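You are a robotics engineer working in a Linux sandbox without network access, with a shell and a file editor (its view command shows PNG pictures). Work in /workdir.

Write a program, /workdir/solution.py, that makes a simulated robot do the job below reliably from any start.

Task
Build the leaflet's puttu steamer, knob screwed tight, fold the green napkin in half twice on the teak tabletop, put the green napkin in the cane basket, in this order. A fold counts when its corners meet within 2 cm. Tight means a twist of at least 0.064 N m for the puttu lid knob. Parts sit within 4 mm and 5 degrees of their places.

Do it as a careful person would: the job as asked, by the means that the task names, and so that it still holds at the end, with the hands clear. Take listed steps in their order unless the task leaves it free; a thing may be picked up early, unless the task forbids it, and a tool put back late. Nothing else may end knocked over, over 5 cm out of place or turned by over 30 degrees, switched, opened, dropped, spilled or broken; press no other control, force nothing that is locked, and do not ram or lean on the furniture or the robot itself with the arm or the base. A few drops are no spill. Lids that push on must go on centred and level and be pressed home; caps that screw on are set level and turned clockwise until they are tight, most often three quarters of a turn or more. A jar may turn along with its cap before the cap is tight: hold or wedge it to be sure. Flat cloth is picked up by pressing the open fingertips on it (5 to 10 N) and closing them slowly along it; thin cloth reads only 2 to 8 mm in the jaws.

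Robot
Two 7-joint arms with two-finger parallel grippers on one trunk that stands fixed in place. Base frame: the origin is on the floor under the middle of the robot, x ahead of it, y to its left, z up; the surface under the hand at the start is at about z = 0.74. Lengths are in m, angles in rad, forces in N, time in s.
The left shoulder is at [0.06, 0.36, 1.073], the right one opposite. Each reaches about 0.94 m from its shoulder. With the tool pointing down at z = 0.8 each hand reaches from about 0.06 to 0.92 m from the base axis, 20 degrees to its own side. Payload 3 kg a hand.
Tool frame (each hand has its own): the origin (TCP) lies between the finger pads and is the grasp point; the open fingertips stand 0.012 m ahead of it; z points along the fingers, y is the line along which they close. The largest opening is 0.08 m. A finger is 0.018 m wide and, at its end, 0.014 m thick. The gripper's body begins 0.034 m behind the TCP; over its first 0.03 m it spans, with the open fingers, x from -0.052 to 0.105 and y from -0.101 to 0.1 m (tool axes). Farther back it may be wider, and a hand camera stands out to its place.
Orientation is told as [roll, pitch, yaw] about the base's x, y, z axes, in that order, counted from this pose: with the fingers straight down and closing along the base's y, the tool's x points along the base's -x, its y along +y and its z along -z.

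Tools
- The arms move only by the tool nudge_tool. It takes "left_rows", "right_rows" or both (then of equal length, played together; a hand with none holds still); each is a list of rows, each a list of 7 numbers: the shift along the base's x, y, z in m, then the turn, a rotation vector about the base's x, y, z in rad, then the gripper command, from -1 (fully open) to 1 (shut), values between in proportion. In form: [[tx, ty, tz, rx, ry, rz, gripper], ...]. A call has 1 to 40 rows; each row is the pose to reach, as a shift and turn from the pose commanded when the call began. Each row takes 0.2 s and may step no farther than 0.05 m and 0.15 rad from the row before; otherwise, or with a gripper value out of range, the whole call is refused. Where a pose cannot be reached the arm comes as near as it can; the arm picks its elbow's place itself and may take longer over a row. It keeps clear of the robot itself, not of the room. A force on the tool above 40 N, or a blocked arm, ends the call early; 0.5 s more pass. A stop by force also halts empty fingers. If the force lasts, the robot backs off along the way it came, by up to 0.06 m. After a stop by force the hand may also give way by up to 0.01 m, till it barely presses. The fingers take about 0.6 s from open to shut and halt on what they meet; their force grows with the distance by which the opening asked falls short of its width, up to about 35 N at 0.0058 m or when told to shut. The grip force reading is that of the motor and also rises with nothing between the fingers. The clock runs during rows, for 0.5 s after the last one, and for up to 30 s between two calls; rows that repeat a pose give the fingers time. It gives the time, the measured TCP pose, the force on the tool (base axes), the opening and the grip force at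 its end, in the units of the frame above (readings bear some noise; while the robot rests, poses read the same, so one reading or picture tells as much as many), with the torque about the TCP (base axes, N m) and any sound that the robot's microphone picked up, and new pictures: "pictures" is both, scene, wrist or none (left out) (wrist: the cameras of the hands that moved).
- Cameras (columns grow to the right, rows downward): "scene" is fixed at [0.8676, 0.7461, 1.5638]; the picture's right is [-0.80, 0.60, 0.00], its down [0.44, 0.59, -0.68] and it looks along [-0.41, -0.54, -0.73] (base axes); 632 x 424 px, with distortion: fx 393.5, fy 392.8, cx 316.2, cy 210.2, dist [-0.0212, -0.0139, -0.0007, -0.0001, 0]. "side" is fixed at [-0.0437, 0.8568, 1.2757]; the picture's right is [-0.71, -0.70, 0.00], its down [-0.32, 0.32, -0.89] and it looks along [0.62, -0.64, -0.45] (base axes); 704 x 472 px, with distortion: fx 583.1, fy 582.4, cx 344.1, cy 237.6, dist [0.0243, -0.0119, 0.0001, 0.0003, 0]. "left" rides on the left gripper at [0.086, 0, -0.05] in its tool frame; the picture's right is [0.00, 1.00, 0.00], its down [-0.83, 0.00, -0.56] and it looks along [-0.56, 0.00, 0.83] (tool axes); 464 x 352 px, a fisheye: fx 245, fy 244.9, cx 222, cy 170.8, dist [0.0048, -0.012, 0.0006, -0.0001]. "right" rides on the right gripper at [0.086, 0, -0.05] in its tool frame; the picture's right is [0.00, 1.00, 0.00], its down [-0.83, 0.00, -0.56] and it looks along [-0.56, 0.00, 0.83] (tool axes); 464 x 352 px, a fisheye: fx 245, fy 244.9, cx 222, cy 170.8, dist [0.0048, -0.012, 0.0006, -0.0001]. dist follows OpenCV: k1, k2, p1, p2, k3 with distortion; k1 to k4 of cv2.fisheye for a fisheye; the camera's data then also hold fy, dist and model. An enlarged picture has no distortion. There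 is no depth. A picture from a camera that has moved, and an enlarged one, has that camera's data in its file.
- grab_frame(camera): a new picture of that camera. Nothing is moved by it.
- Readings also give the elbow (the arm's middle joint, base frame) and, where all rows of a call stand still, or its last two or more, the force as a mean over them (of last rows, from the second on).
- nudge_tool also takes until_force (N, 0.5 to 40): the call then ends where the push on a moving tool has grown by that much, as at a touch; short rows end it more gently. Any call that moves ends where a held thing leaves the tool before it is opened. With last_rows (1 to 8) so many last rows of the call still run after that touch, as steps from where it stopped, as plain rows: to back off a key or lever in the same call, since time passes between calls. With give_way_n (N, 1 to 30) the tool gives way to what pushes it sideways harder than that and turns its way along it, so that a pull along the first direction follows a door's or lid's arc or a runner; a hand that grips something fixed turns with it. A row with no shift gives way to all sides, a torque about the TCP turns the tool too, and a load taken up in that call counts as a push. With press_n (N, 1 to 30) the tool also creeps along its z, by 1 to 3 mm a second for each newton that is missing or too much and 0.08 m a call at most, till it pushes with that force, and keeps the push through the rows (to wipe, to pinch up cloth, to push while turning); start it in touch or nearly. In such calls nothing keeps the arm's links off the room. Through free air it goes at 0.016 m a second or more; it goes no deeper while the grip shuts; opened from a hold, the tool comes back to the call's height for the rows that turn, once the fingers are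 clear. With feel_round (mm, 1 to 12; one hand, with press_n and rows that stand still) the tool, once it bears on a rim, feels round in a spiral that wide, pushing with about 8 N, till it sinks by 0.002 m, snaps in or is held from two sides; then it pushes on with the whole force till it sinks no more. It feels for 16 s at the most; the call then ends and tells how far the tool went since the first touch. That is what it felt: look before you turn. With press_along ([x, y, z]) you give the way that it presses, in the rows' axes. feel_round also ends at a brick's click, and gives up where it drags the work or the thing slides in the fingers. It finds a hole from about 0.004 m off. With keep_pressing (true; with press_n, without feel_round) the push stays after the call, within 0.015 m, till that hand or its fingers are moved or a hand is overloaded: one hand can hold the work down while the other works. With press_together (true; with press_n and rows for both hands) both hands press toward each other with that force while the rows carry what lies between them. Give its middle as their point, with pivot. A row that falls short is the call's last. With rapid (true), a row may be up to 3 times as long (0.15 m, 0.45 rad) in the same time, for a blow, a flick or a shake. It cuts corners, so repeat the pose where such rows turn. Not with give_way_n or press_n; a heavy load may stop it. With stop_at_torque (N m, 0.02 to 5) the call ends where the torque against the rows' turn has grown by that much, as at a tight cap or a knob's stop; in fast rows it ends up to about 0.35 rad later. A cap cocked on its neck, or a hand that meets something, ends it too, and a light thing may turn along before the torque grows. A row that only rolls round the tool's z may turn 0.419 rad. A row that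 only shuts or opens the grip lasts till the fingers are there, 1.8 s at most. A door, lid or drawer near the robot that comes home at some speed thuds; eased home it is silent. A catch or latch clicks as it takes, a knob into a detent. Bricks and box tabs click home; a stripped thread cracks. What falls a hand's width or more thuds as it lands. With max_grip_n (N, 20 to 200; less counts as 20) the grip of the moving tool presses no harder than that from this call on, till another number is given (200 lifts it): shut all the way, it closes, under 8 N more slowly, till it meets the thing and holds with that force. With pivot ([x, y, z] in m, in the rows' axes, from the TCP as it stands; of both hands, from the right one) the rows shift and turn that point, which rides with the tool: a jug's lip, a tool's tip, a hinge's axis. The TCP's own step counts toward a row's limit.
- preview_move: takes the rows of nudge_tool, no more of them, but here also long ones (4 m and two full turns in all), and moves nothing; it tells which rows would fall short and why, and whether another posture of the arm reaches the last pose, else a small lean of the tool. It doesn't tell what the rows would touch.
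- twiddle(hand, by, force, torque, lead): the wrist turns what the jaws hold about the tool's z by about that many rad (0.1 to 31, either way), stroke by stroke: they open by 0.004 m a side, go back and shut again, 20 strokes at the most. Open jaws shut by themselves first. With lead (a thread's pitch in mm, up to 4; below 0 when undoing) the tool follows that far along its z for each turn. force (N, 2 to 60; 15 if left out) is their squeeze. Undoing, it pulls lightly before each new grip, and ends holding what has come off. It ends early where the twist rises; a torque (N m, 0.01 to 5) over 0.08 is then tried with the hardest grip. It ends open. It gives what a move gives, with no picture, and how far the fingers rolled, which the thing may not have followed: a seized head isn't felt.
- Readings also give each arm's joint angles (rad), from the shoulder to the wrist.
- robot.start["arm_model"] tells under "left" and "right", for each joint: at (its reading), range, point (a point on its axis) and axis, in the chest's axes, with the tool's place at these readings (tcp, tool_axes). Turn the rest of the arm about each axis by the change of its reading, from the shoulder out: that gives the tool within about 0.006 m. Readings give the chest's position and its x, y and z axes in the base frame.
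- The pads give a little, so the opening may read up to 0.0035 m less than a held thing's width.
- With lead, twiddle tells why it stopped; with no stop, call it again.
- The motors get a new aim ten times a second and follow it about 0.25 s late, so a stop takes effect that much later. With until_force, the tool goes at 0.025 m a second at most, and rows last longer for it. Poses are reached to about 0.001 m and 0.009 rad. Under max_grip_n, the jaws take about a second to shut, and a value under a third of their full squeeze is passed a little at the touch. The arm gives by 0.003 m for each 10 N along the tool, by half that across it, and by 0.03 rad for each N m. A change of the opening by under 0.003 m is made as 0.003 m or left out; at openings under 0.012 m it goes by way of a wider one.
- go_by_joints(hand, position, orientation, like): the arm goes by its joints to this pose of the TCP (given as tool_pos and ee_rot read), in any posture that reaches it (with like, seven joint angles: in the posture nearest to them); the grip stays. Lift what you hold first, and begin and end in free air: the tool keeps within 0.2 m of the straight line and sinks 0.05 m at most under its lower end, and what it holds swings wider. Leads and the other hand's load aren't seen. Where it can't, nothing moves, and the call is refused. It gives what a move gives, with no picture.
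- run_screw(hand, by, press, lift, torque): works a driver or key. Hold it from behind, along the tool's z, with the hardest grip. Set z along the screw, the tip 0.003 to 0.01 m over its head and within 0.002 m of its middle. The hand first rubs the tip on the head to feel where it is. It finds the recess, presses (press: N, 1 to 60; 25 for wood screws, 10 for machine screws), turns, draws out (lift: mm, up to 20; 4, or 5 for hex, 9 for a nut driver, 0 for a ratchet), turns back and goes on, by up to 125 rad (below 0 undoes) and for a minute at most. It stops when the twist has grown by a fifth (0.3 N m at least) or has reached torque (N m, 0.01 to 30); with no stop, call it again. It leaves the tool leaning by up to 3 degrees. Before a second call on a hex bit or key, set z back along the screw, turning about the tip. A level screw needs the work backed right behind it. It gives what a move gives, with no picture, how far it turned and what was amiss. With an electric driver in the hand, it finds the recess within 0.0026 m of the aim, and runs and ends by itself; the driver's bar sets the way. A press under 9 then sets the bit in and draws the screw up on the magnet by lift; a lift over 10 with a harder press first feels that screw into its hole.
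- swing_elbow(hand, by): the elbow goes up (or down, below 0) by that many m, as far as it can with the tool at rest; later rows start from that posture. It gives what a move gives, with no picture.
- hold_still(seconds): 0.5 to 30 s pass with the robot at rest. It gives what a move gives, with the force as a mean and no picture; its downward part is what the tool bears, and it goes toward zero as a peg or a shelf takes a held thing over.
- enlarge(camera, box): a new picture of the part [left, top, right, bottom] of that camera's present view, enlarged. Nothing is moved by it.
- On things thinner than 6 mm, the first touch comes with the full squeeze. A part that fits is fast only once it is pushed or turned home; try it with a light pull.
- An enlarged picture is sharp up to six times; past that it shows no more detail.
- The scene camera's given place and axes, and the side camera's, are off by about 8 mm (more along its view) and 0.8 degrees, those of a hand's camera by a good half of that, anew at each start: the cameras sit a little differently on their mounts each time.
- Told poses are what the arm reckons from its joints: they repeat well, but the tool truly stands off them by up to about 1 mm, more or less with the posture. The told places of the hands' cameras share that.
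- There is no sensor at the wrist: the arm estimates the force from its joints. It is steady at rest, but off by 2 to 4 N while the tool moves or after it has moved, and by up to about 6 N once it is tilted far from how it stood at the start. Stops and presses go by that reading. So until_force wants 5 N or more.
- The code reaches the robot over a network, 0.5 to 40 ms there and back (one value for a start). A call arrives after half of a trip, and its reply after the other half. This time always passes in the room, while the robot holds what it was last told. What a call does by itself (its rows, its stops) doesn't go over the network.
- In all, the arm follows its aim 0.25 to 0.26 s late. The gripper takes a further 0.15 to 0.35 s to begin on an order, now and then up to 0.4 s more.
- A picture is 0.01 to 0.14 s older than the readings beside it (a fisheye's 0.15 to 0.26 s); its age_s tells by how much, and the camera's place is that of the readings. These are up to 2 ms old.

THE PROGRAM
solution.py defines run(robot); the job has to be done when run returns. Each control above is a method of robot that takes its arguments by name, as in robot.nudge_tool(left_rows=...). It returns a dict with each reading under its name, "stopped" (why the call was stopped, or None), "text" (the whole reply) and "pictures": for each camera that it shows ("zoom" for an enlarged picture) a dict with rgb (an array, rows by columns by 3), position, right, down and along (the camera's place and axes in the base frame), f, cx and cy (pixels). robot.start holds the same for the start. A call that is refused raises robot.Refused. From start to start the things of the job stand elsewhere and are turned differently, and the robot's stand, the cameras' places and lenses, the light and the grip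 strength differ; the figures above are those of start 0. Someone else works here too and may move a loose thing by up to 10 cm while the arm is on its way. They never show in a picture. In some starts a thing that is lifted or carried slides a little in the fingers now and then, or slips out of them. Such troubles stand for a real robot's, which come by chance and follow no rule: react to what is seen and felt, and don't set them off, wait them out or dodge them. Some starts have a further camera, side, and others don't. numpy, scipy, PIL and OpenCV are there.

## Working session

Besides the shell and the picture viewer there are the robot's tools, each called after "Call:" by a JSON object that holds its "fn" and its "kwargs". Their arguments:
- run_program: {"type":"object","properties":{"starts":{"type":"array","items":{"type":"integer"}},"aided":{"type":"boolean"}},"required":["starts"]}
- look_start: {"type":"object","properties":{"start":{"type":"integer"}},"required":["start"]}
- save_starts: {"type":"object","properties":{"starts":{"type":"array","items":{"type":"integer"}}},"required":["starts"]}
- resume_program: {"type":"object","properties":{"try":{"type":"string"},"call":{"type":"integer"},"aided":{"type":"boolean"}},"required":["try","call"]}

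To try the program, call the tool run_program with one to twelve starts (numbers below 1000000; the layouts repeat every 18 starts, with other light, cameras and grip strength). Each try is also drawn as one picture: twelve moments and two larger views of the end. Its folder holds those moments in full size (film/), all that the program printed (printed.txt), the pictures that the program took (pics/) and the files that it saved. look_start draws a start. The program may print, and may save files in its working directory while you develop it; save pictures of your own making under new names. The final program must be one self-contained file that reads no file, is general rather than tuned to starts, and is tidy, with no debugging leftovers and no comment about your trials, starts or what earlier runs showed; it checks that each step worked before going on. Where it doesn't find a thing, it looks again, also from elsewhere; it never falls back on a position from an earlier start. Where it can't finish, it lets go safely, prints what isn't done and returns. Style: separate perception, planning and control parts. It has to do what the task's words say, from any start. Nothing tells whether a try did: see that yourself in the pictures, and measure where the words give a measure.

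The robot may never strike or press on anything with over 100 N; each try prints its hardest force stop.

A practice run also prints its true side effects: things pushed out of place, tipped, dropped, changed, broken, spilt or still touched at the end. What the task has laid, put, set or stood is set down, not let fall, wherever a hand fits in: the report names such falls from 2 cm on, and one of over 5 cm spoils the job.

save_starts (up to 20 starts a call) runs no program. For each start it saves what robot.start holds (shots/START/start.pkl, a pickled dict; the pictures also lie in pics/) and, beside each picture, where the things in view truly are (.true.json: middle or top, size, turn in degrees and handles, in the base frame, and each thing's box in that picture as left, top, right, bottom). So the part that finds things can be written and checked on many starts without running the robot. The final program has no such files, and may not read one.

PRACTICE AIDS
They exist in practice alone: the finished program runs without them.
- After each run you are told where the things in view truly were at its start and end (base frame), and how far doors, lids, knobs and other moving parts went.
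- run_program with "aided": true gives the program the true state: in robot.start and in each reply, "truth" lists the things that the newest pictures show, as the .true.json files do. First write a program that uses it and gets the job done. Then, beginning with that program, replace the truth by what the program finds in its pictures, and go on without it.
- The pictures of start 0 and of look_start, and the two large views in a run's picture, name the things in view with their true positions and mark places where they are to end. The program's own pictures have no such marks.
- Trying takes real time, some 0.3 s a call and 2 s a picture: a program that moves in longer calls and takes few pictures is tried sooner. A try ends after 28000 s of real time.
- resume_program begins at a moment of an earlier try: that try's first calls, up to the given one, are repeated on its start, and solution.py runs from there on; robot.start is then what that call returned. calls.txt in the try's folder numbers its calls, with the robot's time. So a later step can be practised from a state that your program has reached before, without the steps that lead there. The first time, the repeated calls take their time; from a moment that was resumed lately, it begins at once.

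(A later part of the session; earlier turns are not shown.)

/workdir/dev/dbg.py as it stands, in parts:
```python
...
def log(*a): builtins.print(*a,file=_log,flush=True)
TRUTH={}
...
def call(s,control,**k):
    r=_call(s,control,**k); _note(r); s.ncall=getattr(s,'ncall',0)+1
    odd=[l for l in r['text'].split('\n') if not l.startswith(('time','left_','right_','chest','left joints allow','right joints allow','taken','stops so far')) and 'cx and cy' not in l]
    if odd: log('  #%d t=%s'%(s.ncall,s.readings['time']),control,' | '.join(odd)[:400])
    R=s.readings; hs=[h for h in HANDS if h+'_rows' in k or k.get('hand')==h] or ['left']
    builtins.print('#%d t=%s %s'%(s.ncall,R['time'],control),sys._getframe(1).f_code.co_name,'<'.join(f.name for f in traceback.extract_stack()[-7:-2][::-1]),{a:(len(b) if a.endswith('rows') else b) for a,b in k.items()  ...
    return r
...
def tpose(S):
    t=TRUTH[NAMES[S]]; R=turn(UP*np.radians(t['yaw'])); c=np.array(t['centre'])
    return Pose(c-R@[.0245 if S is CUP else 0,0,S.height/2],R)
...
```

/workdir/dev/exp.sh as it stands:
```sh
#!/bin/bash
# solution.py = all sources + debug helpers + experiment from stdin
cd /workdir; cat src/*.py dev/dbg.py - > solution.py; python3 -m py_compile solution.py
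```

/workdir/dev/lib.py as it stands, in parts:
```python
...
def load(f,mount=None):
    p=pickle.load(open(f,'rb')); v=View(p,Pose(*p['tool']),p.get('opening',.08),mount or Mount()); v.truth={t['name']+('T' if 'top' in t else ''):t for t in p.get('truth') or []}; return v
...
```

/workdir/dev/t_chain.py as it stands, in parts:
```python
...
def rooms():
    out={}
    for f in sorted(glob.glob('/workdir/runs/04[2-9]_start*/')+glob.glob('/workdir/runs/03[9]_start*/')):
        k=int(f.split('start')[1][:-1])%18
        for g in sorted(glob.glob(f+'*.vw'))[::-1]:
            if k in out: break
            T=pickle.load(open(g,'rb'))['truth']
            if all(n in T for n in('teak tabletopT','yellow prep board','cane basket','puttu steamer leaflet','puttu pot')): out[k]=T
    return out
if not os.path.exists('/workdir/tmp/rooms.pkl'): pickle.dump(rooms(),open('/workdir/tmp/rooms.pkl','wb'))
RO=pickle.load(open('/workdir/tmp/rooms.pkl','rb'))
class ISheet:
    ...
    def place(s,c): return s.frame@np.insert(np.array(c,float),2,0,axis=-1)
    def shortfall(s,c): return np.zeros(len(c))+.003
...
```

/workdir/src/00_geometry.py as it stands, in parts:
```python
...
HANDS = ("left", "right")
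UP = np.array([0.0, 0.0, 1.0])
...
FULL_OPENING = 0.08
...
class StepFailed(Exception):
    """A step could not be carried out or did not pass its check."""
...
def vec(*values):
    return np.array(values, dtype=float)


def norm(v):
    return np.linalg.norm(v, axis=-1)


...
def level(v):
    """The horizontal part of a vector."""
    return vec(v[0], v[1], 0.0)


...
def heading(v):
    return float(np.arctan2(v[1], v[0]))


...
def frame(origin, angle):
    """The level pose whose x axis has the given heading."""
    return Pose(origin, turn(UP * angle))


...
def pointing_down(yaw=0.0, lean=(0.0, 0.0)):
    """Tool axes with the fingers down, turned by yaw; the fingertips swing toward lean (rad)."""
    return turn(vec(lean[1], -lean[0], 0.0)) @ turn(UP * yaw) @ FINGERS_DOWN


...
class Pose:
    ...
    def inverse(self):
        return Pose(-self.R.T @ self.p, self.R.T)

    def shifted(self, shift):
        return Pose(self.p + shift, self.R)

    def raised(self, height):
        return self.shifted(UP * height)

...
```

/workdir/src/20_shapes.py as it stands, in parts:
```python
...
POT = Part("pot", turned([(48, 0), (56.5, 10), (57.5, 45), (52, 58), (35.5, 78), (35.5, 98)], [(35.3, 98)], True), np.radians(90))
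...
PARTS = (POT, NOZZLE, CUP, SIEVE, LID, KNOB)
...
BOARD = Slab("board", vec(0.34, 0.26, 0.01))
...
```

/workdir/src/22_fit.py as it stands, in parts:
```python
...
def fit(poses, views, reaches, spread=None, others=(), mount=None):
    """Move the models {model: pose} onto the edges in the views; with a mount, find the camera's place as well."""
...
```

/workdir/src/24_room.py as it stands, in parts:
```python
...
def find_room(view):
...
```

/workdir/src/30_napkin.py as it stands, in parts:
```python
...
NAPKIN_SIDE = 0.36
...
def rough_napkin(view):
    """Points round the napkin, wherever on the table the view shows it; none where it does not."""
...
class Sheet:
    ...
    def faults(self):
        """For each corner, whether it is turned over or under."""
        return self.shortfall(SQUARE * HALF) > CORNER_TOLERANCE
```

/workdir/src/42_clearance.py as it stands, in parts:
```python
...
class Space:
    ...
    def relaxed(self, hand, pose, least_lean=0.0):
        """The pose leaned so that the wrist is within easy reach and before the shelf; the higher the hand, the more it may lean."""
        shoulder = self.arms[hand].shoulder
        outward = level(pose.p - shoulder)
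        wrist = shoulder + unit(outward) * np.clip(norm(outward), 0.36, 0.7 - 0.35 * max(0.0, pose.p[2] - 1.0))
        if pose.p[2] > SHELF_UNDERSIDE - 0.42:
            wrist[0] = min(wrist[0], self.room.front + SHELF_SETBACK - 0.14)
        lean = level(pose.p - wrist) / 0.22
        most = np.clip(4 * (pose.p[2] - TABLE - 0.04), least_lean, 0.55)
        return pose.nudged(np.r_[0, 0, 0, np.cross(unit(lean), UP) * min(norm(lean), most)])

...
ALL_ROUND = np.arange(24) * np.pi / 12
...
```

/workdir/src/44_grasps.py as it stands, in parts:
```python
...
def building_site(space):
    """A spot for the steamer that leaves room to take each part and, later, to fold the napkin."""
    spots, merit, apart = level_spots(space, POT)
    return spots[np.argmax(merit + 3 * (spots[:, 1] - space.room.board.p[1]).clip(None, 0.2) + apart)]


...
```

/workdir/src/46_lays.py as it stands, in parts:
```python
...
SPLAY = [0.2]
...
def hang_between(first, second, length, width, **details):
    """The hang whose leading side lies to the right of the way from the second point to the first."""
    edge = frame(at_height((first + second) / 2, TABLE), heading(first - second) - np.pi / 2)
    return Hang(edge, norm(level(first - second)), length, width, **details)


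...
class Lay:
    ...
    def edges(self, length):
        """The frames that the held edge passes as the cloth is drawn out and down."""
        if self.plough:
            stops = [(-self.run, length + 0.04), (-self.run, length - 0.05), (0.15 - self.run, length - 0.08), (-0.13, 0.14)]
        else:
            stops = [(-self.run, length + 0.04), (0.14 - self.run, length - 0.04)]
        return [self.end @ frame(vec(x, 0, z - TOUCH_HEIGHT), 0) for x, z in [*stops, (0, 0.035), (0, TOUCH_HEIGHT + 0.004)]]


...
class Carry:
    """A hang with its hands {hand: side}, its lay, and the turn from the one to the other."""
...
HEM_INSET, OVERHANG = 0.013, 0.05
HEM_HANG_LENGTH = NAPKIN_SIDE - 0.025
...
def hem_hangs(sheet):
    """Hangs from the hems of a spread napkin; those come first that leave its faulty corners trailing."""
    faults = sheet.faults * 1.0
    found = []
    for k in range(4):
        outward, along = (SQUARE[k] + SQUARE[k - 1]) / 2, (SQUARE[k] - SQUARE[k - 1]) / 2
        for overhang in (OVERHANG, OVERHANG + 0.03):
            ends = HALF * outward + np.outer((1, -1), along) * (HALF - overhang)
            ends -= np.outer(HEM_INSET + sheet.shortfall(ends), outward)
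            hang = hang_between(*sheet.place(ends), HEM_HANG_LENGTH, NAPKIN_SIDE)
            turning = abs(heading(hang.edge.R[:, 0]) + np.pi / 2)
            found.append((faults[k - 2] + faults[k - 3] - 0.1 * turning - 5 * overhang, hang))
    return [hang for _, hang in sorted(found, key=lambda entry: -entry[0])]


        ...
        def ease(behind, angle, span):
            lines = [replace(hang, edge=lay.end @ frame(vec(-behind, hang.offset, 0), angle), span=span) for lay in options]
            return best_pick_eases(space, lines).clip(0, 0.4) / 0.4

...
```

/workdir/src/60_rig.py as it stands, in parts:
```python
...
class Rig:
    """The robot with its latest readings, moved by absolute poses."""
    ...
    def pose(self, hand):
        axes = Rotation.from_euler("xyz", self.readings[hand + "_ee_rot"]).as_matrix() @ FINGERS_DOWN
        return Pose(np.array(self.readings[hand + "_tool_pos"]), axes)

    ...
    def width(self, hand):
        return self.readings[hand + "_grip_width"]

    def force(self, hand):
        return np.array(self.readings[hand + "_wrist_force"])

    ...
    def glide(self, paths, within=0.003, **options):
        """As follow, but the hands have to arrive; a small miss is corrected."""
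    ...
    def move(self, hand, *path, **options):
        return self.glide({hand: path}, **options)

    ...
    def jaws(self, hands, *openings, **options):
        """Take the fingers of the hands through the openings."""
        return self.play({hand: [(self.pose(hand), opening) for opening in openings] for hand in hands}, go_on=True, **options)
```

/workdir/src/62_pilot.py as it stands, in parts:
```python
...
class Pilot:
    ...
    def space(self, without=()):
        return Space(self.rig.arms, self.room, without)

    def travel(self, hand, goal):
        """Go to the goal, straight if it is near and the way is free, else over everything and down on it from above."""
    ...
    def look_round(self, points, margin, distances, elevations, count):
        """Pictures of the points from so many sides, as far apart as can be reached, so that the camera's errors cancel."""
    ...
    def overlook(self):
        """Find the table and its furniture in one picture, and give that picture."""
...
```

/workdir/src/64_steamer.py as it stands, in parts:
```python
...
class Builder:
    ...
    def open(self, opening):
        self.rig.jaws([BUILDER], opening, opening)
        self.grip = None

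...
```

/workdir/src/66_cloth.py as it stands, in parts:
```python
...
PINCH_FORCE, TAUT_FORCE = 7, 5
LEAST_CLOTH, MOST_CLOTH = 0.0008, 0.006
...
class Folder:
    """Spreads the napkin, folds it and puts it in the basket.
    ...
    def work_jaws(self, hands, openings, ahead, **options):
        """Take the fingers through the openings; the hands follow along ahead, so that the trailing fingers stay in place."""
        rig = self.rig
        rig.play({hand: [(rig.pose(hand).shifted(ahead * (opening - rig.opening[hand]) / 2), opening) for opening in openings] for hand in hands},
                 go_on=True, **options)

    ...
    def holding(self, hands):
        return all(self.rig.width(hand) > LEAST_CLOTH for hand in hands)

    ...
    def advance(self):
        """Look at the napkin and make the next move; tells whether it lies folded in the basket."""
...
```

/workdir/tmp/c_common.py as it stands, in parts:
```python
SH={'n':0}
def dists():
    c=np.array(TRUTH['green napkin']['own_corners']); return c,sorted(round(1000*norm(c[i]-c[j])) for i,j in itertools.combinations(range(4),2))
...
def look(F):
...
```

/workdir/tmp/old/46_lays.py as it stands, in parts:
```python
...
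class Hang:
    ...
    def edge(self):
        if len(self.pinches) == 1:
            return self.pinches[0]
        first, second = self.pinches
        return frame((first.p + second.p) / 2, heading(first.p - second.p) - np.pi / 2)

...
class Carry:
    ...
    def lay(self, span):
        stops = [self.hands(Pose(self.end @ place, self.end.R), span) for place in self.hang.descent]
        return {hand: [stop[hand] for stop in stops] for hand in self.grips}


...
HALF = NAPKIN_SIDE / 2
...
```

```bash
cd /workdir; python3 - <<'E'
p='src/42_clearance.py'; s=open(p).read()
s=s.replace("least_lean, 0.55)","least_lean, 0.8)"); open(p,'w').write(s)
p='src/46_lays.py'; s=open(p).read()
s=s.replace("stops = [(-self.run, length + 0.04), (0.14 - self.run, length - 0.04)]","stops = [(0.035 - self.run, length + 0.03), (0.14 - self.run, length - 0.04)]")
s=s.replace('''        for overhang in (OVERHANG, OVERHANG + 0.03):
            ends = HALF * outward + np.outer((1, -1), along) * (HALF - overhang)
            ends -= np.outer(HEM_INSET + sheet.shortfall(ends), outward)
            hang = hang_between(*sheet.place(ends), HEM_HANG_LENGTH, NAPKIN_SIDE)
            turning = abs(heading(hang.edge.R[:, 0]) + np.pi / 2)
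            found.append((faults[k - 2] + faults[k - 3] - 0.1 * turning - 5 * overhang, hang))
''','''        for first, second in itertools.product(OVERHANG + vec(0, 0.02, 0.04), repeat=2):
            ends = HALF * outward + np.outer((HALF - first, second - HALF), along)
            ends -= np.outer(HEM_INSET + sheet.shortfall(ends), outward)
            hang = hang_between(*sheet.place(ends), HEM_HANG_LENGTH, NAPKIN_SIDE, offset=(first - second) / 2)
            turning = abs(heading(hang.edge.R[:, 0]) + np.pi / 2)
            found.append((faults[k - 2] + faults[k - 3] - 0.1 * turning - 6 * (first + second), hang))
''')
open(p,'w').write(s)
import pickle
RO=pickle.load(open('tmp/rooms.pkl','rb'))
for k in (6,7,11,14):
    T=RO[k]; b=T['yellow prep board']['centre']; T['puttu steamer leaflet']={'centre':[b[0]+.33,b[1]+.07,.8],'yaw':-90}
pickle.dump(RO,open('tmp/rooms.pkl','wb'))
E
cat > tmp/cl_short.py <<'E'
def short_survey(P):
    R=P.room; o=P.overlook()
    V=P.look_round(R.board @ (BOARD.corners * (1.15, 1.5, 1)), 0.02, (0.42, 0.38, 0.46), (1.2, 1.35, 1.05), 3)
    board=fit({BOARD:R.board},[o]+V,(.012,.008,.005,.003,.002,.0015),mount=P.mount)[BOARD]
    vars(R).update(vars(find_room(o)), board=board, napkin=rough_napkin(o)); R.parts={S:tpose(S) for S in PARTS}
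    log('mount',P.mount.error*1000,'front',R.front)
def move_pot(P):
    g=P.rig; R=P.room; L='left'; site=building_site(P.space()); S=P.space([POT]); pot=R.parts[POT]
    ys=ALL_ROUND; a=[Pose(pot.p+UP*.091,pointing_down(y)) for y in ys]; b=[Pose(site+UP*.091,pointing_down(y)) for y in ys]
    ea,eb=S.ease(L,a,.05)[0],S.ease(L,b,.05)[0]; i=np.argmax(np.minimum(ea,eb))
    g.jaws([L],.01); P.travel(L,a[i].raised(.06)); g.move(L,a[i],speed=.08); g.jaws([L],.03,.04,.05,.08)
    g.move(L,a[i].raised(.15)); g.move(L,b[i].raised(.15)); g.move(L,b[i].raised(.015)); g.follow({L:[b[i].raised(-.015)]},until_force=6)
    g.jaws([L],.015); g.move(L,b[i].raised(.12)); g.jaws([L],.08)
    R.parts[POT]=Pose(site,np.eye(3))
def print(*a): log('PRINT',*a); builtins.print(*a)
KEEP=[False]
def seed(P): return int(os.getcwd().split('start')[-1])
E
cat > tmp/e_c2.py <<'E'
def corners(): return np.array(TRUTH['green napkin']['own_corners'])
def snap(F,name=None):
    r=F.rig.call('grab_frame',camera='scene'); return corners()
def wrist(F,name):
    for h in HANDS: cv2.imwrite(name+h[0]+'.png',F.rig.call('grab_frame',camera=h)['pictures'][h]['rgb'][:,:,::-1])
_pinch2=Folder.pinch
def pinch2(F,C):
    H=C.hang; g=F.rig; SH['C']=C
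    if H.length>.2: return _pinch2(F,C)
    E=H.edge.inverse(); c0=E@snap(F); order=np.lexsort((np.sign(c0[:,1]),np.sign(c0[:,0]))); SH['order']=order
    mm=lambda x:np.round(1000*x).astype(int).tolist()
    log('   order',order,'x',mm(c0[order,0]),'y',mm(c0[order,1]),'splay',SPLAY[0])
    picks=C.picks
    def st(tag):
        c=E@snap(F); log('   ',tag,'dx',mm((c-c0)[order,0]),'dy',mm((c-c0)[order,1]),*['| %s w %.1f z %.1f F %.1f T %.2f'%(h[0],1000*g.width(h),1000*(g.pose(h).p[2]-picks[h].p[2]),g.force(h)[2],np.array(g.readings[h+'_wrist_torque'])@H.edge.R[:,1]) for h in picks])
    g.glide({h:[p.raised(.004)] for h,p in picks.items()},speed=.12)
    g.jaws(picks,*[H.opening]*4,press_n=PINCH_FORCE); st('down')
    o=np.linspace(H.opening,.014,int(H.opening/.009)+3*H.pinned)[1:]
    for part in ([o[:1],o[1:2],o[2:4],[*o[4:],0.,0.]] if not H.pinned else [[*o,0.,0.]]):
        F.work_jaws(picks,part,H.edge.R[:,0]*H.pinned,press_n=PINCH_FORCE); st('%2.0f'%(1000*part[-1]))
        if len(part)==2: wrist(F,SH['name']+'_p')
    for _ in range(3):
        if max(map(g.width,picks))>MOST_CLOTH: g.jaws(picks,0.,0.)
    if not F.holding(picks): raise StepFailed('a pinch came up empty')
Folder.pinch=pinch2
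_desc=Carry.descent
_follow=Rig.follow
def follow(g,paths,**k):
    C=SH.get('C'); fold=C is not None and C.hang.length<.2
    if C is not None and not fold and k.get('rest')==1 and SH['var']=='B':
        a=C.lay.end.R[:,0]; paths={h:[*p[:-2],p[-2].shifted(a*.016),p[-2].shifted(a*.016-UP*.011),p[-1]] for h,p in paths.items()}
    r=_follow(g,paths,**k)
    if fold and k.get('rest') in(1,4):
        F=SH['F']; c=snap(F); mid=(g.pose('left').p+g.pose('right').p)/2; E=frame(mid,heading(C.lay.end.R[:,0])).inverse(); c=np.round(1000*(E@c)[SH['order']]).astype(int)
        log('    hang' if k['rest']==4 else '    laid','x',c[:,0].tolist(),'y',c[:,1].tolist(),'z',c[:,2].tolist(),'w',[g.width(h) for h in HANDS])
        if k['rest']==4: wrist(F,SH['name']+'_h')
    return r
Rig.follow=follow
_let=Folder.let_go
def let_go(F,hands,ahead):
    C=SH.pop('C',None); g=F.rig
    if C is not None and C.hang.length>.2 and norm(ahead):
        log('  release',SH['var'],'held',[int(np.argmin(norm(snap(F)-g.pose(h).p))) for h in hands])
        if SH['var']=='C':
            g.jaws(hands,0.,0.,0.,press_n=4); F.work_jaws(hands,(.012,.02,.028,.036,.044,.044),ahead,press_n=4)
            g.follow({h:[g.pose(h).raised(.05)] for h in hands},speed=.1); g.opening.update({h:FULL_OPENING for h in hands})
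            g.follow({h:[g.pose(h).shifted(.04*level(g.pose(h).R[:,0])+UP*.08)] for h in hands}); SH['var']='A'; return
        SH['var']='B' if SH['var']=='A' else 'C'
    _let(F,hands,ahead)
Folder.let_go=let_go
_f2=plan_second_fold; _f1=plan_first_fold
def with_splay(f):
    def g(*a):
        SPLAY[0]=SH['splay']; C=f(*a)
        if C is None and SPLAY[0]==0: SPLAY[0]=.2; C=f(*a)
        return C
    return g
plan_second_fold=with_splay(_f2)
_ps=plan_spreading
def plan_spreading(*a): SPLAY[0]=.2; return _ps(*a)
@guarded
def run(P):
    n=seed(P); SH['var']='ABC'[n%3]; SH['splay']=0. if n%2 else .2
    short_survey(P); move_pot(P)
    F=SH['F']=Folder(P)
    for i in range(9):
        try:
            if F.advance(): log('STOWED',dists()[1]); return
        except StepFailed as e: print(e)
        if F.folds==2: SH['two']=1
        elif SH.get('two'): return
        if i>=5 and F.folds==0 and 0: break
    F.look()
E
python3 - <<'E'
p='/workdir/tmp/e_c2.py'; s=open(p).read()
s=s.replace("""    for i in range(9):
        try:
""","""    _imp=F.improve
    def improve(N):
        if SH.get('two'): raise SystemError('enough')
        _imp(N)
    F.improve=improve
    for i in range(11):
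        if i>=8 and F.folds==0: break
        try:
""").replace("        if i>=5 and F.folds==0 and 0: break\n","")
open(p,'w').write(s)
E
cat tmp/cl_short.py tmp/c_common.py tmp/e_c2.py | dev/exp.sh; OMP_NUM_THREADS=1 python3 dev/t_chain.py 4 5 6 7 11 14
```

```text
 4 X0 0.245 lane 0.08 w 0.45: hem -180>172(0.14,0.10) m-0.3 e0.8 
     f1 82>68(0.28,0.15) m-0.0 e1.0 f2 -23>-22(0.22,0.08) m-0.0 e1.0 st -23>13(0.23,-0.26) m0.6 e1.0 || hem -8>7(0.39,0.12)P m0.8 e0.6 
     f1 -83>-98(0.27,0.01) m-0.0 e1.0 f2 -8>-8(0.30,0.14) m-0.0 e1.0 st -7>13(0.23,-0.26) m0.6 e1.0 || hem -172>172(0.16,0.10) m-0.0 e0.3 
     f1 82>82(0.28,0.19) m-0.0 e0.8 f2 -8>-8(0.30,0.14) m-0.0 e1.0 st -7>13(0.23,-0.26) m0.6 e1.0 || hem -8>7(0.39,0.12)P m0.8 e0.5
 5 X0 0.395 lane 0.19 w 0.40: hem -180>165(0.12,0.25) m-0.9 e0.8 
     f1 165>105(0.23,0.28) m-0.0 e0.8 f2 15>-8(0.25,0.21) m-0.0 e1.0 st -7>-17(0.30,-0.15) m0.5 e1.0 || hem NONE
 6 X0 0.295 lane 0.03 w 0.39: hem -180>165(0.16,0.06) m-0.9 e0.8 
     f1 75>75(0.24,0.11) m-0.0 e0.6 f2 -15>-15(0.21,0.06) m-0.0 e1.0 st -15>4(0.24,-0.29) m0.6 e1.0 || hem -105>165(0.16,0.06) m-0.9 e0.8 
     f1 75>75(0.24,0.11) m-0.0 e0.6 f2 -15>-15(0.21,0.06) m-0.0 e1.0 st -15>4(0.24,-0.29) m0.6 e1.0 || hem -105>165(0.16,0.06) m-0.9 e0.8 
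     f1 75>75(0.24,0.11) m-0.0 e0.6 f2 -15>-15(0.21,0.06) m-0.0 e1.0 st -15>4(0.24,-0.29) m0.6 e1.0 || hem -105>165(0.16,0.06) m-0.9 e0.8
 7 X0 0.345 lane 0.24 w 0.39: hem -180>165(0.10,0.29) m-1.0 e0.8 
     f1 165>90(0.23,0.33) m-0.0 e0.5 f2 0>0(0.27,0.29) m-0.0 e1.0 st 0>10(0.23,-0.08) m0.6 e1.0 || hem -105>165(0.10,0.29) m-1.0 e0.8 
     f1 165>90(0.23,0.33) m-0.0 e0.5 f2 0>0(0.27,0.29) m-0.0 e1.0 st 0>10(0.23,-0.08) m0.6 e1.0 || hem -105>165(0.10,0.29) m-1.0 e0.8 
     f1 165>90(0.23,0.33) m-0.0 e0.5 f2 0>0(0.27,0.29) m-0.0 e1.0 st 0>10(0.23,-0.08) m0.6 e1.0 || hem -105>165(0.10,0.29) m-1.0 e0.8
11 X0 0.345 lane 0.18 w 0.36: hem -180>180(0.05,0.19) m-1.2 e0.8 
     f1 90>90(0.21,0.29) m-0.0 e1.0 f2 0>0(0.27,0.23) m-0.0 e1.0 st 0>1(0.27,-0.13) m0.6 e1.0 || hem 0>-8(0.37,0.18)P m-0.4 e0.8 
     f1 -98>-83(0.23,0.15) m-0.0 e0.9 f2 7>0(0.27,0.23) m-0.0 e1.0 st 0>1(0.27,-0.13) m0.6 e1.0 || hem 172>120(0.17,0.39) m-1.8 e1.0 
     f1 30>-83(0.23,0.15) m-0.0 e1.0 f2 7>0(0.27,0.23) m-0.0 e1.0 st 0>1(0.27,-0.13) m0.6 e1.0 || hem -60>-90(0.22,0.06) m-0.8 e0.2
14 X0 0.345 lane 0.20 w 0.46: hem -180>165(0.10,0.24) m-0.4 e0.9 
     f1 165>180(0.05,0.21) m-0.0 e0.8 f2 -90>180(0.07,0.19) m-0.0 e1.0 st -180>-179(0.19,-0.15) m0.6 e1.0 || hem -15>-15(0.40,0.17)P m0.5 e0.8 
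     f1 -15>-30(0.26,0.18) m-0.0 e0.8 f2 60>15(0.31,0.18) m-0.0 e1.0 st 15>1(0.30,-0.15) m0.6 e1.0 || hem 165>165(0.10,0.24) m-0.4 e1.0 
     f1 165>180(0.05,0.21) m-0.0 e0.8 f2 -90>180(0.07,0.19) m-0.0 e1.0 st -180>-179(0.19,-0.15) m0.6 e1.0 || hem -15>-15(0.40,0.17)P m0.5 e0.8
```

```bash
cd /workdir; sed -i 's/^plan_second_fold=with_splay(_f2)/plan_second_fold=with_splay(_f2); plan_stowing=with_splay(plan_stowing)/' tmp/e_c2.py; cat tmp/cl_short.py tmp/c_common.py tmp/e_c2.py | dev/exp.sh; cat tmp/dry.py
```

```text
import os; os.makedirs('/workdir/tmp/dry',exist_ok=True); os.chdir('/workdir/tmp/dry')
exec(open('/workdir/solution.py').read()); exec(open('/workdir/dev/fake.py').read())
src=open('/workdir/dev/lib.py').read(); exec(src[src.index('def vload'):])
src=open('/workdir/dev/t_lays.py').read(); exec(src[src.index('def room_of'):src.index('src=open')])
files=iter(['034_start3/n01a','034_start3/n05a','034_start3/n06a','034_start3/n06a','034_start0/n07a','034_start0/n08b','034_start0/n09c','034_start13/n07d'])
P=Pilot(Fake(9)); P.rig.ncall=0
def see(F,points):
    F.view=v=vload('/workdir/runs/%s.vw'%next(files)); TRUTH.update(v.truth); vars(P.room).update(vars(room_of(TRUTH))); N=nap(v,P.room); P.room.napkin=N.outline[::10]
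    P.look(P.room.napkin,.07,(.52,.46),(1.5,1.35,1.2)); return N
Folder.see=see; P.room.napkin=np.ones((3,3)); find_basket=lambda v:P.room.basket
F=Folder(P)
for i in range(8): F.advance()
```

```bash
cd /workdir; cat dev/fake.py; python3 - <<'E'
s=open('/workdir/tmp/dry.py').read()
s=s.replace("files=iter([","files=iter(['045_start134/n04','045_start134/n05','045_start126/n04','045_start134/n06','045_start134/n07','045_start134/n08','045_start134/n09']); _=([")
s=s.replace("F=Folder(P)\nfor i in range(8): F.advance()","F=Folder(P); SH.update(F=F,var='A',splay=0.)\nfor i in range(7): print(F.advance())")
open('/workdir/tmp/dry.py','w').write(s)
E
python3 tmp/dry.py 2>&1 | tail; cut -c1-200 tmp/dry/log.txt
```

```text
# kinematic stand-in for dry runs (needs the solution's names in scope)
import pickle
class Fake:
    class Refused(Exception): pass
    def __init__(s,n):
        s.start=pickle.load(open(f'/workdir/shots/{n}/start.pkl','rb')); s.g=Rig.__new__(Rig); s.r=dict(s.start); s.g.readings=s.r
        chest=Pose(np.array(s.r["chest position"]),np.array(s.r["chest axes"]).T); s.arms={h:ArmModel(s.start['arm_model'][h],chest) for h in HANDS}; s.held=lambda h,o:max(o,.002)
    def put(s,h,q):
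        s.r[h+'_tool_pos']=q.p.tolist(); s.r[h+'_ee_rot']=Rotation.from_matrix(q.R@FINGERS_DOWN).as_euler('xyz').tolist(); s.r[h+'_joint angles']=s.arms[h].solve([q])[0][0].tolist()
    def reply(s,dt,stop=None):
        s.r['time']=round(s.r['time']+dt,1); return {k:v for k,v in s.r.items() if k not in('pictures','arm_model','truth')}|{'stopped':stop,'text':'','pictures':s.start['pictures']}
    def nudge_tool(s,**k):
        for h in HANDS:
            if h+'_rows' not in k: continue
            a=np.array(k[h+'_rows']); p=np.r_[np.zeros((1,7)),a]; assert 1<=len(a)<=40 and np.abs(a[:,6]).max()<=1
            if norm(np.diff(p[:,:3],axis=0)).max()>.05: raise s.Refused('step too long')
            Rs=Rotation.from_rotvec(p[:,3:6])
            if (Rs[1:]*Rs[:-1].inv()).magnitude().max()>(.15 if norm(p[:,:5]).max()>.02 else .23): raise s.Refused('turn too long')
            s.put(h,s.g.pose(h).nudged(a[-1,:6])); s.r[h+'_grip_width']=s.held(h,(1-a[-1,6])*.04)
        return s.reply(.2*len(a)+.5,'stopped in row 1 (left hand): the force on the tool changed by as much as was asked' if 'until_force' in k else None)
    def go_by_joints(s,hand,position,orientation,like):
        s.put(hand,Pose(np.array(position),Rotation.from_euler('xyz',orientation).as_matrix()@FINGERS_DOWN)); return s.reply(2.5)
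    def hold_still(s,seconds): return s.reply(seconds+.5)
    def grab_frame(s,camera): return s.reply(0)
    def enlarge(s,camera,box): r=s.reply(0); r['pictures']={'zoom':s.start['pictures'][camera]}; return r
False
False
False
False
False
False
True
  #1 t=2.5 go_by_joints 
  #2 t=5.0 go_by_joints 
  #3 t=6.0 hold_still 
  #4 t=6.0 grab_frame 
  #5 t=6.0 enlarge 
LOOK n01 share 0.64 folds 0 0 d [209, 250, 268, 336, 350, 403] rect [0.349 0.273]  #5 t 6.0 real 0
 PLAN plough span 0.131 pick -29 end [0.4011 0.1516] ang -8 sweep 22 run 0.45 {'left': 1, 'right': -1}
  #6 t=8.5 go_by_joints 
  #7 t=11.0 go_by_joints 
  #8 t=12.3 nudge_tool 
  #9 t=13.4 nudge_tool 
  #10 t=14.7 nudge_tool 
  #11 t=16.4 nudge_tool 
  pinch [0.002, 0.002] z [4.0, 4.0] #11
  #12 t=23.1 nudge_tool 
  #13 t=24.6 nudge_tool 
  taut 0.131 -> 0.156
  #14 t=31.1 nudge_tool 
  #15 t=31.1 grab_frame 
  #16 t=31.1 grab_frame 
  release A held [1, 0]
  #17 t=32.2 nudge_tool 
  #18 t=33.3 nudge_tool 
  #19 t=34.4 nudge_tool 
PRINT False
  #20 t=36.9 go_by_joints 
  #21 t=39.4 go_by_joints 
  #22 t=40.4 hold_still 
  #23 t=40.4 enlarge 
LOOK n02 share 0.83 folds 0 0 d [265, 341, 347, 348, 453, 464] rect [0.353 0.346]  #23 t 40.4 real 3
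 PLAN plough span 0.253 pick -93 end [0.3725 0.1535] ang 0 sweep 93 run 0.40 {'left': 1, 'right': -1}
  #24 t=42.9 go_by_joints 
  #25 t=45.4 go_by_joints 
  #26 t=46.5 nudge_tool 
  #27 t=47.6 nudge_tool 
  #28 t=48.9 nudge_tool 
  #29 t=50.6 nudge_tool 
  pinch [0.002, 0.002] z [4.0, 4.0] #29
  #30 t=58.3 nudge_tool 
  #31 t=59.8 nudge_tool 
  taut 0.253 -> 0.278
  #32 t=66.3 nudge_tool 
  #33 t=66.3 grab_frame 
  #34 t=66.3 grab_frame 
  release B held [1, 0]
  #35 t=67.4 nudge_tool 
  #36 t=68.5 nudge_tool 
  #37 t=69.6 nudge_tool 
PRINT False
  #38 t=72.1 go_by_joints 
  #39 t=73.0 nudge_tool 
  #40 t=75.5 go_by_joints 
  #41 t=76.5 hold_still 
  #42 t=76.5 enlarge 
  #43 t=76.5 enlarge 
LOOK n03 share 0.93 folds 0 1 d [308, 322, 346, 350, 439, 495] rect [0.356 0.356] sheet 0:s8/d10/z3 1:s3/d3/z0 2:s5/d3/z2 3:s31/d58/z0 #43 t 76.5 real 7
 PLAN hem span 0.252 pick 172 end [0.1425 0.017 ] ang 180 sweep 8 run 0.43 {'left': -1, 'right': 1}
  #44 t=79.0 go_by_joints 
  #45 t=81.5 go_by_joints 
  #46 t=82.8 nudge_tool 
  #47 t=83.9 nudge_tool 
  #48 t=85.2 nudge_tool 
  #49 t=86.9 nudge_tool 
  pinch [0.002, 0.002] z [4.0, 4.0] #49
  #50 t=93.8 nudge_tool 
  #51 t=99.5 nudge_tool 
  #52 t=99.5 grab_frame 
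  #53 t=99.5 grab_frame 
  release C held [1, 2]
  #54 t=100.6 nudge_tool 
  #55 t=102.3 nudge_tool 
  #56 t=103.4 nudge_tool 
  #57 t=104.5 nudge_tool 
PRINT False
  #58 t=107.0 go_by_joints 
  #59 t=109.5 go_by_joints 
  #60 t=110.5 hold_still 
  #61 t=110.5 enlarge 
  #62 t=110.5 enlarge 
LOOK n04 share 0.95 folds 0 1 d [339, 343, 352, 353, 485, 496] rect [0.357 0.356] sheet 0:s9/d6/z0 1:s6/d3/z1 2:s3/d2/z2 3:s13/d14/z0 #62 t 110.5 real 10
 PLAN fold span 0.316 pick -10 end [0.3199 0.1244] ang -60 sweep -50 run 0.27 {'left': 1, 'right': -1}
  #63 t=113.0 go_by_joints 
  #64 t=115.5 go_by_joints 
  #65 t=116.8 nudge_tool 
  #66 t=116.8 grab_frame 
   order [3 2 0 1] x [-167, -178, 172, 175] y [-169, 175, -177, 174] splay 0.2
  #67 t=117.9 nudge_tool 
  #68 t=119.2 nudge_tool 
  #69 t=119.2 grab_frame 
    down dx [0, 0, 0, 0] dy [0, 0, 0, 0] | l w 65.0 z 4.0 F 0.0 T 0.00 | r w 65.0 z 4.0 F 0.0 T 0.00
  #70 t=119.9 nudge_tool 
  #71 t=119.9 grab_frame 
    56 dx [0, 0, 0, 0] dy [0, 0, 0, 0] | l w 56.5 z 4.0 F 0.0 T 0.00 | r w 56.5 z 4.0 F 0.0 T 0.00
  #72 t=120.6 nudge_tool 
  #73 t=120.6 grab_frame 
    48 dx [0, 0, 0, 0] dy [0, 0, 0, 0] | l w 48.0 z 4.0 F 0.0 T 0.00 | r w 48.0 z 4.0 F 0.0 T 0.00
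  #74 t=121.5 nudge_tool 
  #75 t=121.5 grab_frame 
    31 dx [0, 0, 0, 0] dy [0, 0, 0, 0] | l w 31.0 z 4.0 F 0.0 T 0.00 | r w 31.0 z 4.0 F 0.0 T 0.00
  #76 t=121.5 grab_frame 
  #77 t=121.5 grab_frame 
  #78 t=122.8 nudge_tool 
  #79 t=122.8 grab_frame 
     0 dx [0, 0, 0, 0] dy [0, 0, 0, 0] | l w 2.0 z 4.0 F 0.0 T 0.00 | r w 2.0 z 4.0 F 0.0 T 0.00
  #80 t=127.5 nudge_tool 
  #81 t=127.5 grab_frame 
    hang x [202, -69, 425, 156] y [-292, -81, -36, 191] z [-194, -192, -194, -192] w [0.002, 0.002]
  #82 t=127.5 grab_frame 
  #83 t=127.5 grab_frame 
  #84 t=131.2 nudge_tool 
  #85 t=131.2 grab_frame 
    laid x [-33, -304, 190, -79] y [-292, -81, -36, 191] z [-16, -14, -16, -15] w [0.002, 0.002]
  #86 t=132.3 nudge_tool 
  #87 t=133.4 nudge_tool 
  #88 t=134.5 nudge_tool 
PRINT False
  #89 t=137.0 go_by_joints 
  #90 t=139.5 go_by_joints 
  #91 t=140.5 hold_still 
  #92 t=140.5 enlarge 
  #93 t=140.5 enlarge 
LOOK n05 share 0.49 folds 1 1 d [9, 11, 351, 353, 354, 356] rect [0.359 0.18 ]  #93 t 140.5 real 12
 PLAN fold span 0.144 pick 30 end [0.2233 0.202 ] ang 38 sweep 8 run 0.27 {'left': 1, 'right': -1}
  #94 t=143.0 go_by_joints 
  #95 t=145.5 go_by_joints 
  #96 t=146.8 nudge_tool 
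  #97 t=146.8 grab_frame 
   order [0 3 1 2] x [-178, -175, 176, 177] y [74, 83, 78, 88] splay 0.0
  #98 t=147.9 nudge_tool 
  #99 t=149.2 nudge_tool 
  #100 t=149.2 grab_frame 
    down dx [0, 0, 0, 0] dy [0, 0, 0, 0] | l w 65.0 z 4.0 F 0.0 T 0.00 | r w 65.0 z 4.0 F 0.0 T 0.00
  #101 t=149.9 nudge_tool 
  #102 t=149.9 grab_frame 
    56 dx [0, 0, 0, 0] dy [0, 0, 0, 0] | l w 56.5 z 4.0 F 0.0 T 0.00 | r w 56.5 z 4.0 F 0.0 T 0.00
  #103 t=150.6 nudge_tool 
  #104 t=150.6 grab_frame 
    48 dx [0, 0, 0, 0] dy [0, 0, 0, 0] | l w 48.0 z 4.0 F 0.0 T 0.00 | r w 48.0 z 4.0 F 0.0 T 0.00
  #105 t=151.5 nudge_tool 
  #106 t=151.5 grab_frame 
    31 dx [0, 0, 0, 0] dy [0, 0, 0, 0] | l w 31.0 z 4.0 F 0.0 T 0.00 | r w 31.0 z 4.0 F 0.0 T 0.00
  #107 t=151.5 grab_frame 
  #108 t=151.5 grab_frame 
  #109 t=152.8 nudge_tool 
  #110 t=152.8 grab_frame 
     0 dx [0, 0, 0, 0] dy [0, 0, 0, 0] | l w 2.0 z 4.0 F 0.0 T 0.00 | r w 2.0 z 4.0 F 0.0 T 0.00
  #111 t=157.3 nudge_tool 
  #112 t=157.3 grab_frame 
    hang x [91, 95, 442, 445] y [35, 43, -10, 0] z [-188, -188, -188, -188] w [0.002, 0.002]
  #113 t=157.3 grab_frame 
  #114 t=157.3 grab_frame 
  #115 t=161.0 nudge_tool 
  #116 t=161.0 grab_frame 
    laid x [-144, -140, 207, 210] y [35, 43, -10, 0] z [-15, -16, -16, -16] w [0.002, 0.002]
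  #117 t=162.1 nudge_tool 
  #118 t=163.2 nudge_tool 
  #119 t=164.3 nudge_tool 
PRINT False
  #120 t=166.8 go_by_joints 
  #121 t=169.3 go_by_joints 
  #122 t=170.3 hold_still 
  #123 t=170.3 enlarge 
  #124 t=170.3 enlarge 
LOOK n06 share 0.25 folds 2 1 d [5, 9, 12, 12, 14, 16] rect [0.185 0.183]  #124 t 170.3 real 13
  #125 t=172.8 go_by_joints 
  #126 t=173.8 hold_still 
  #127 t=173.8 enlarge 
 PLAN stow span 0.145 pick 32 end [ 0.2319 -0.165 ] ang 4 sweep -28 run 0.21 {'left': 1, 'right': -1}
  #128 t=176.3 go_by_joints 
  #129 t=178.8 go_by_joints 
  #130 t=180.1 nudge_tool 
  #131 t=180.1 grab_frame 
   order [0 1 2 3] x [-156, -153, -144, -160] y [85, 76, 83, 88] splay 0.0
  #132 t=181.2 nudge_tool 
  #133 t=182.5 nudge_tool 
  #134 t=182.5 grab_frame 
    down dx [0, 0, 0, 0] dy [0, 0, 0, 0] | l w 50.0 z 4.0 F 0.0 T 0.00 | r w 50.0 z 4.0 F 0.0 T 0.00
  #135 t=184.8 nudge_tool 
  #136 t=184.8 grab_frame 
     0 dx [0, 0, 0, 0] dy [0, 0, 0, 0] | l w 2.0 z 4.0 F 0.0 T 0.00 | r w 2.0 z 4.0 F 0.0 T 0.00
  #137 t=190.3 nudge_tool 
  #138 t=190.3 grab_frame 
    hang x [95, 102, 106, 90] y [318, 311, 322, 319] z [-188, -189, -189, -189] w [0.002, 0.002]
  #139 t=190.3 grab_frame 
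  #140 t=190.3 grab_frame 
  #141 t=193.6 nudge_tool 
  #142 t=193.6 grab_frame 
    laid x [-85, -78, -74, -90] y [318, 311, 322, 319] z [-20, -21, -21, -21] w [0.002, 0.002]
  #143 t=194.7 nudge_tool 
  #144 t=195.8 nudge_tool 
  #145 t=196.9 nudge_tool 
PRINT False
  #146 t=199.4 go_by_joints 
  #147 t=201.9 go_by_joints 
  #148 t=202.9 hold_still 
  #149 t=202.9 enlarge 
  #150 t=202.9 enlarge 
LOOK n07 share 0.25 folds 2 1 d [2, 8, 9, 10, 17, 18] rect [0.192 0.179]  #150 t 202.9 real 14
  #151 t=203.6 nudge_tool 
  #152 t=204.6 hold_still 
  #153 t=204.6 enlarge 
PRINT True
```

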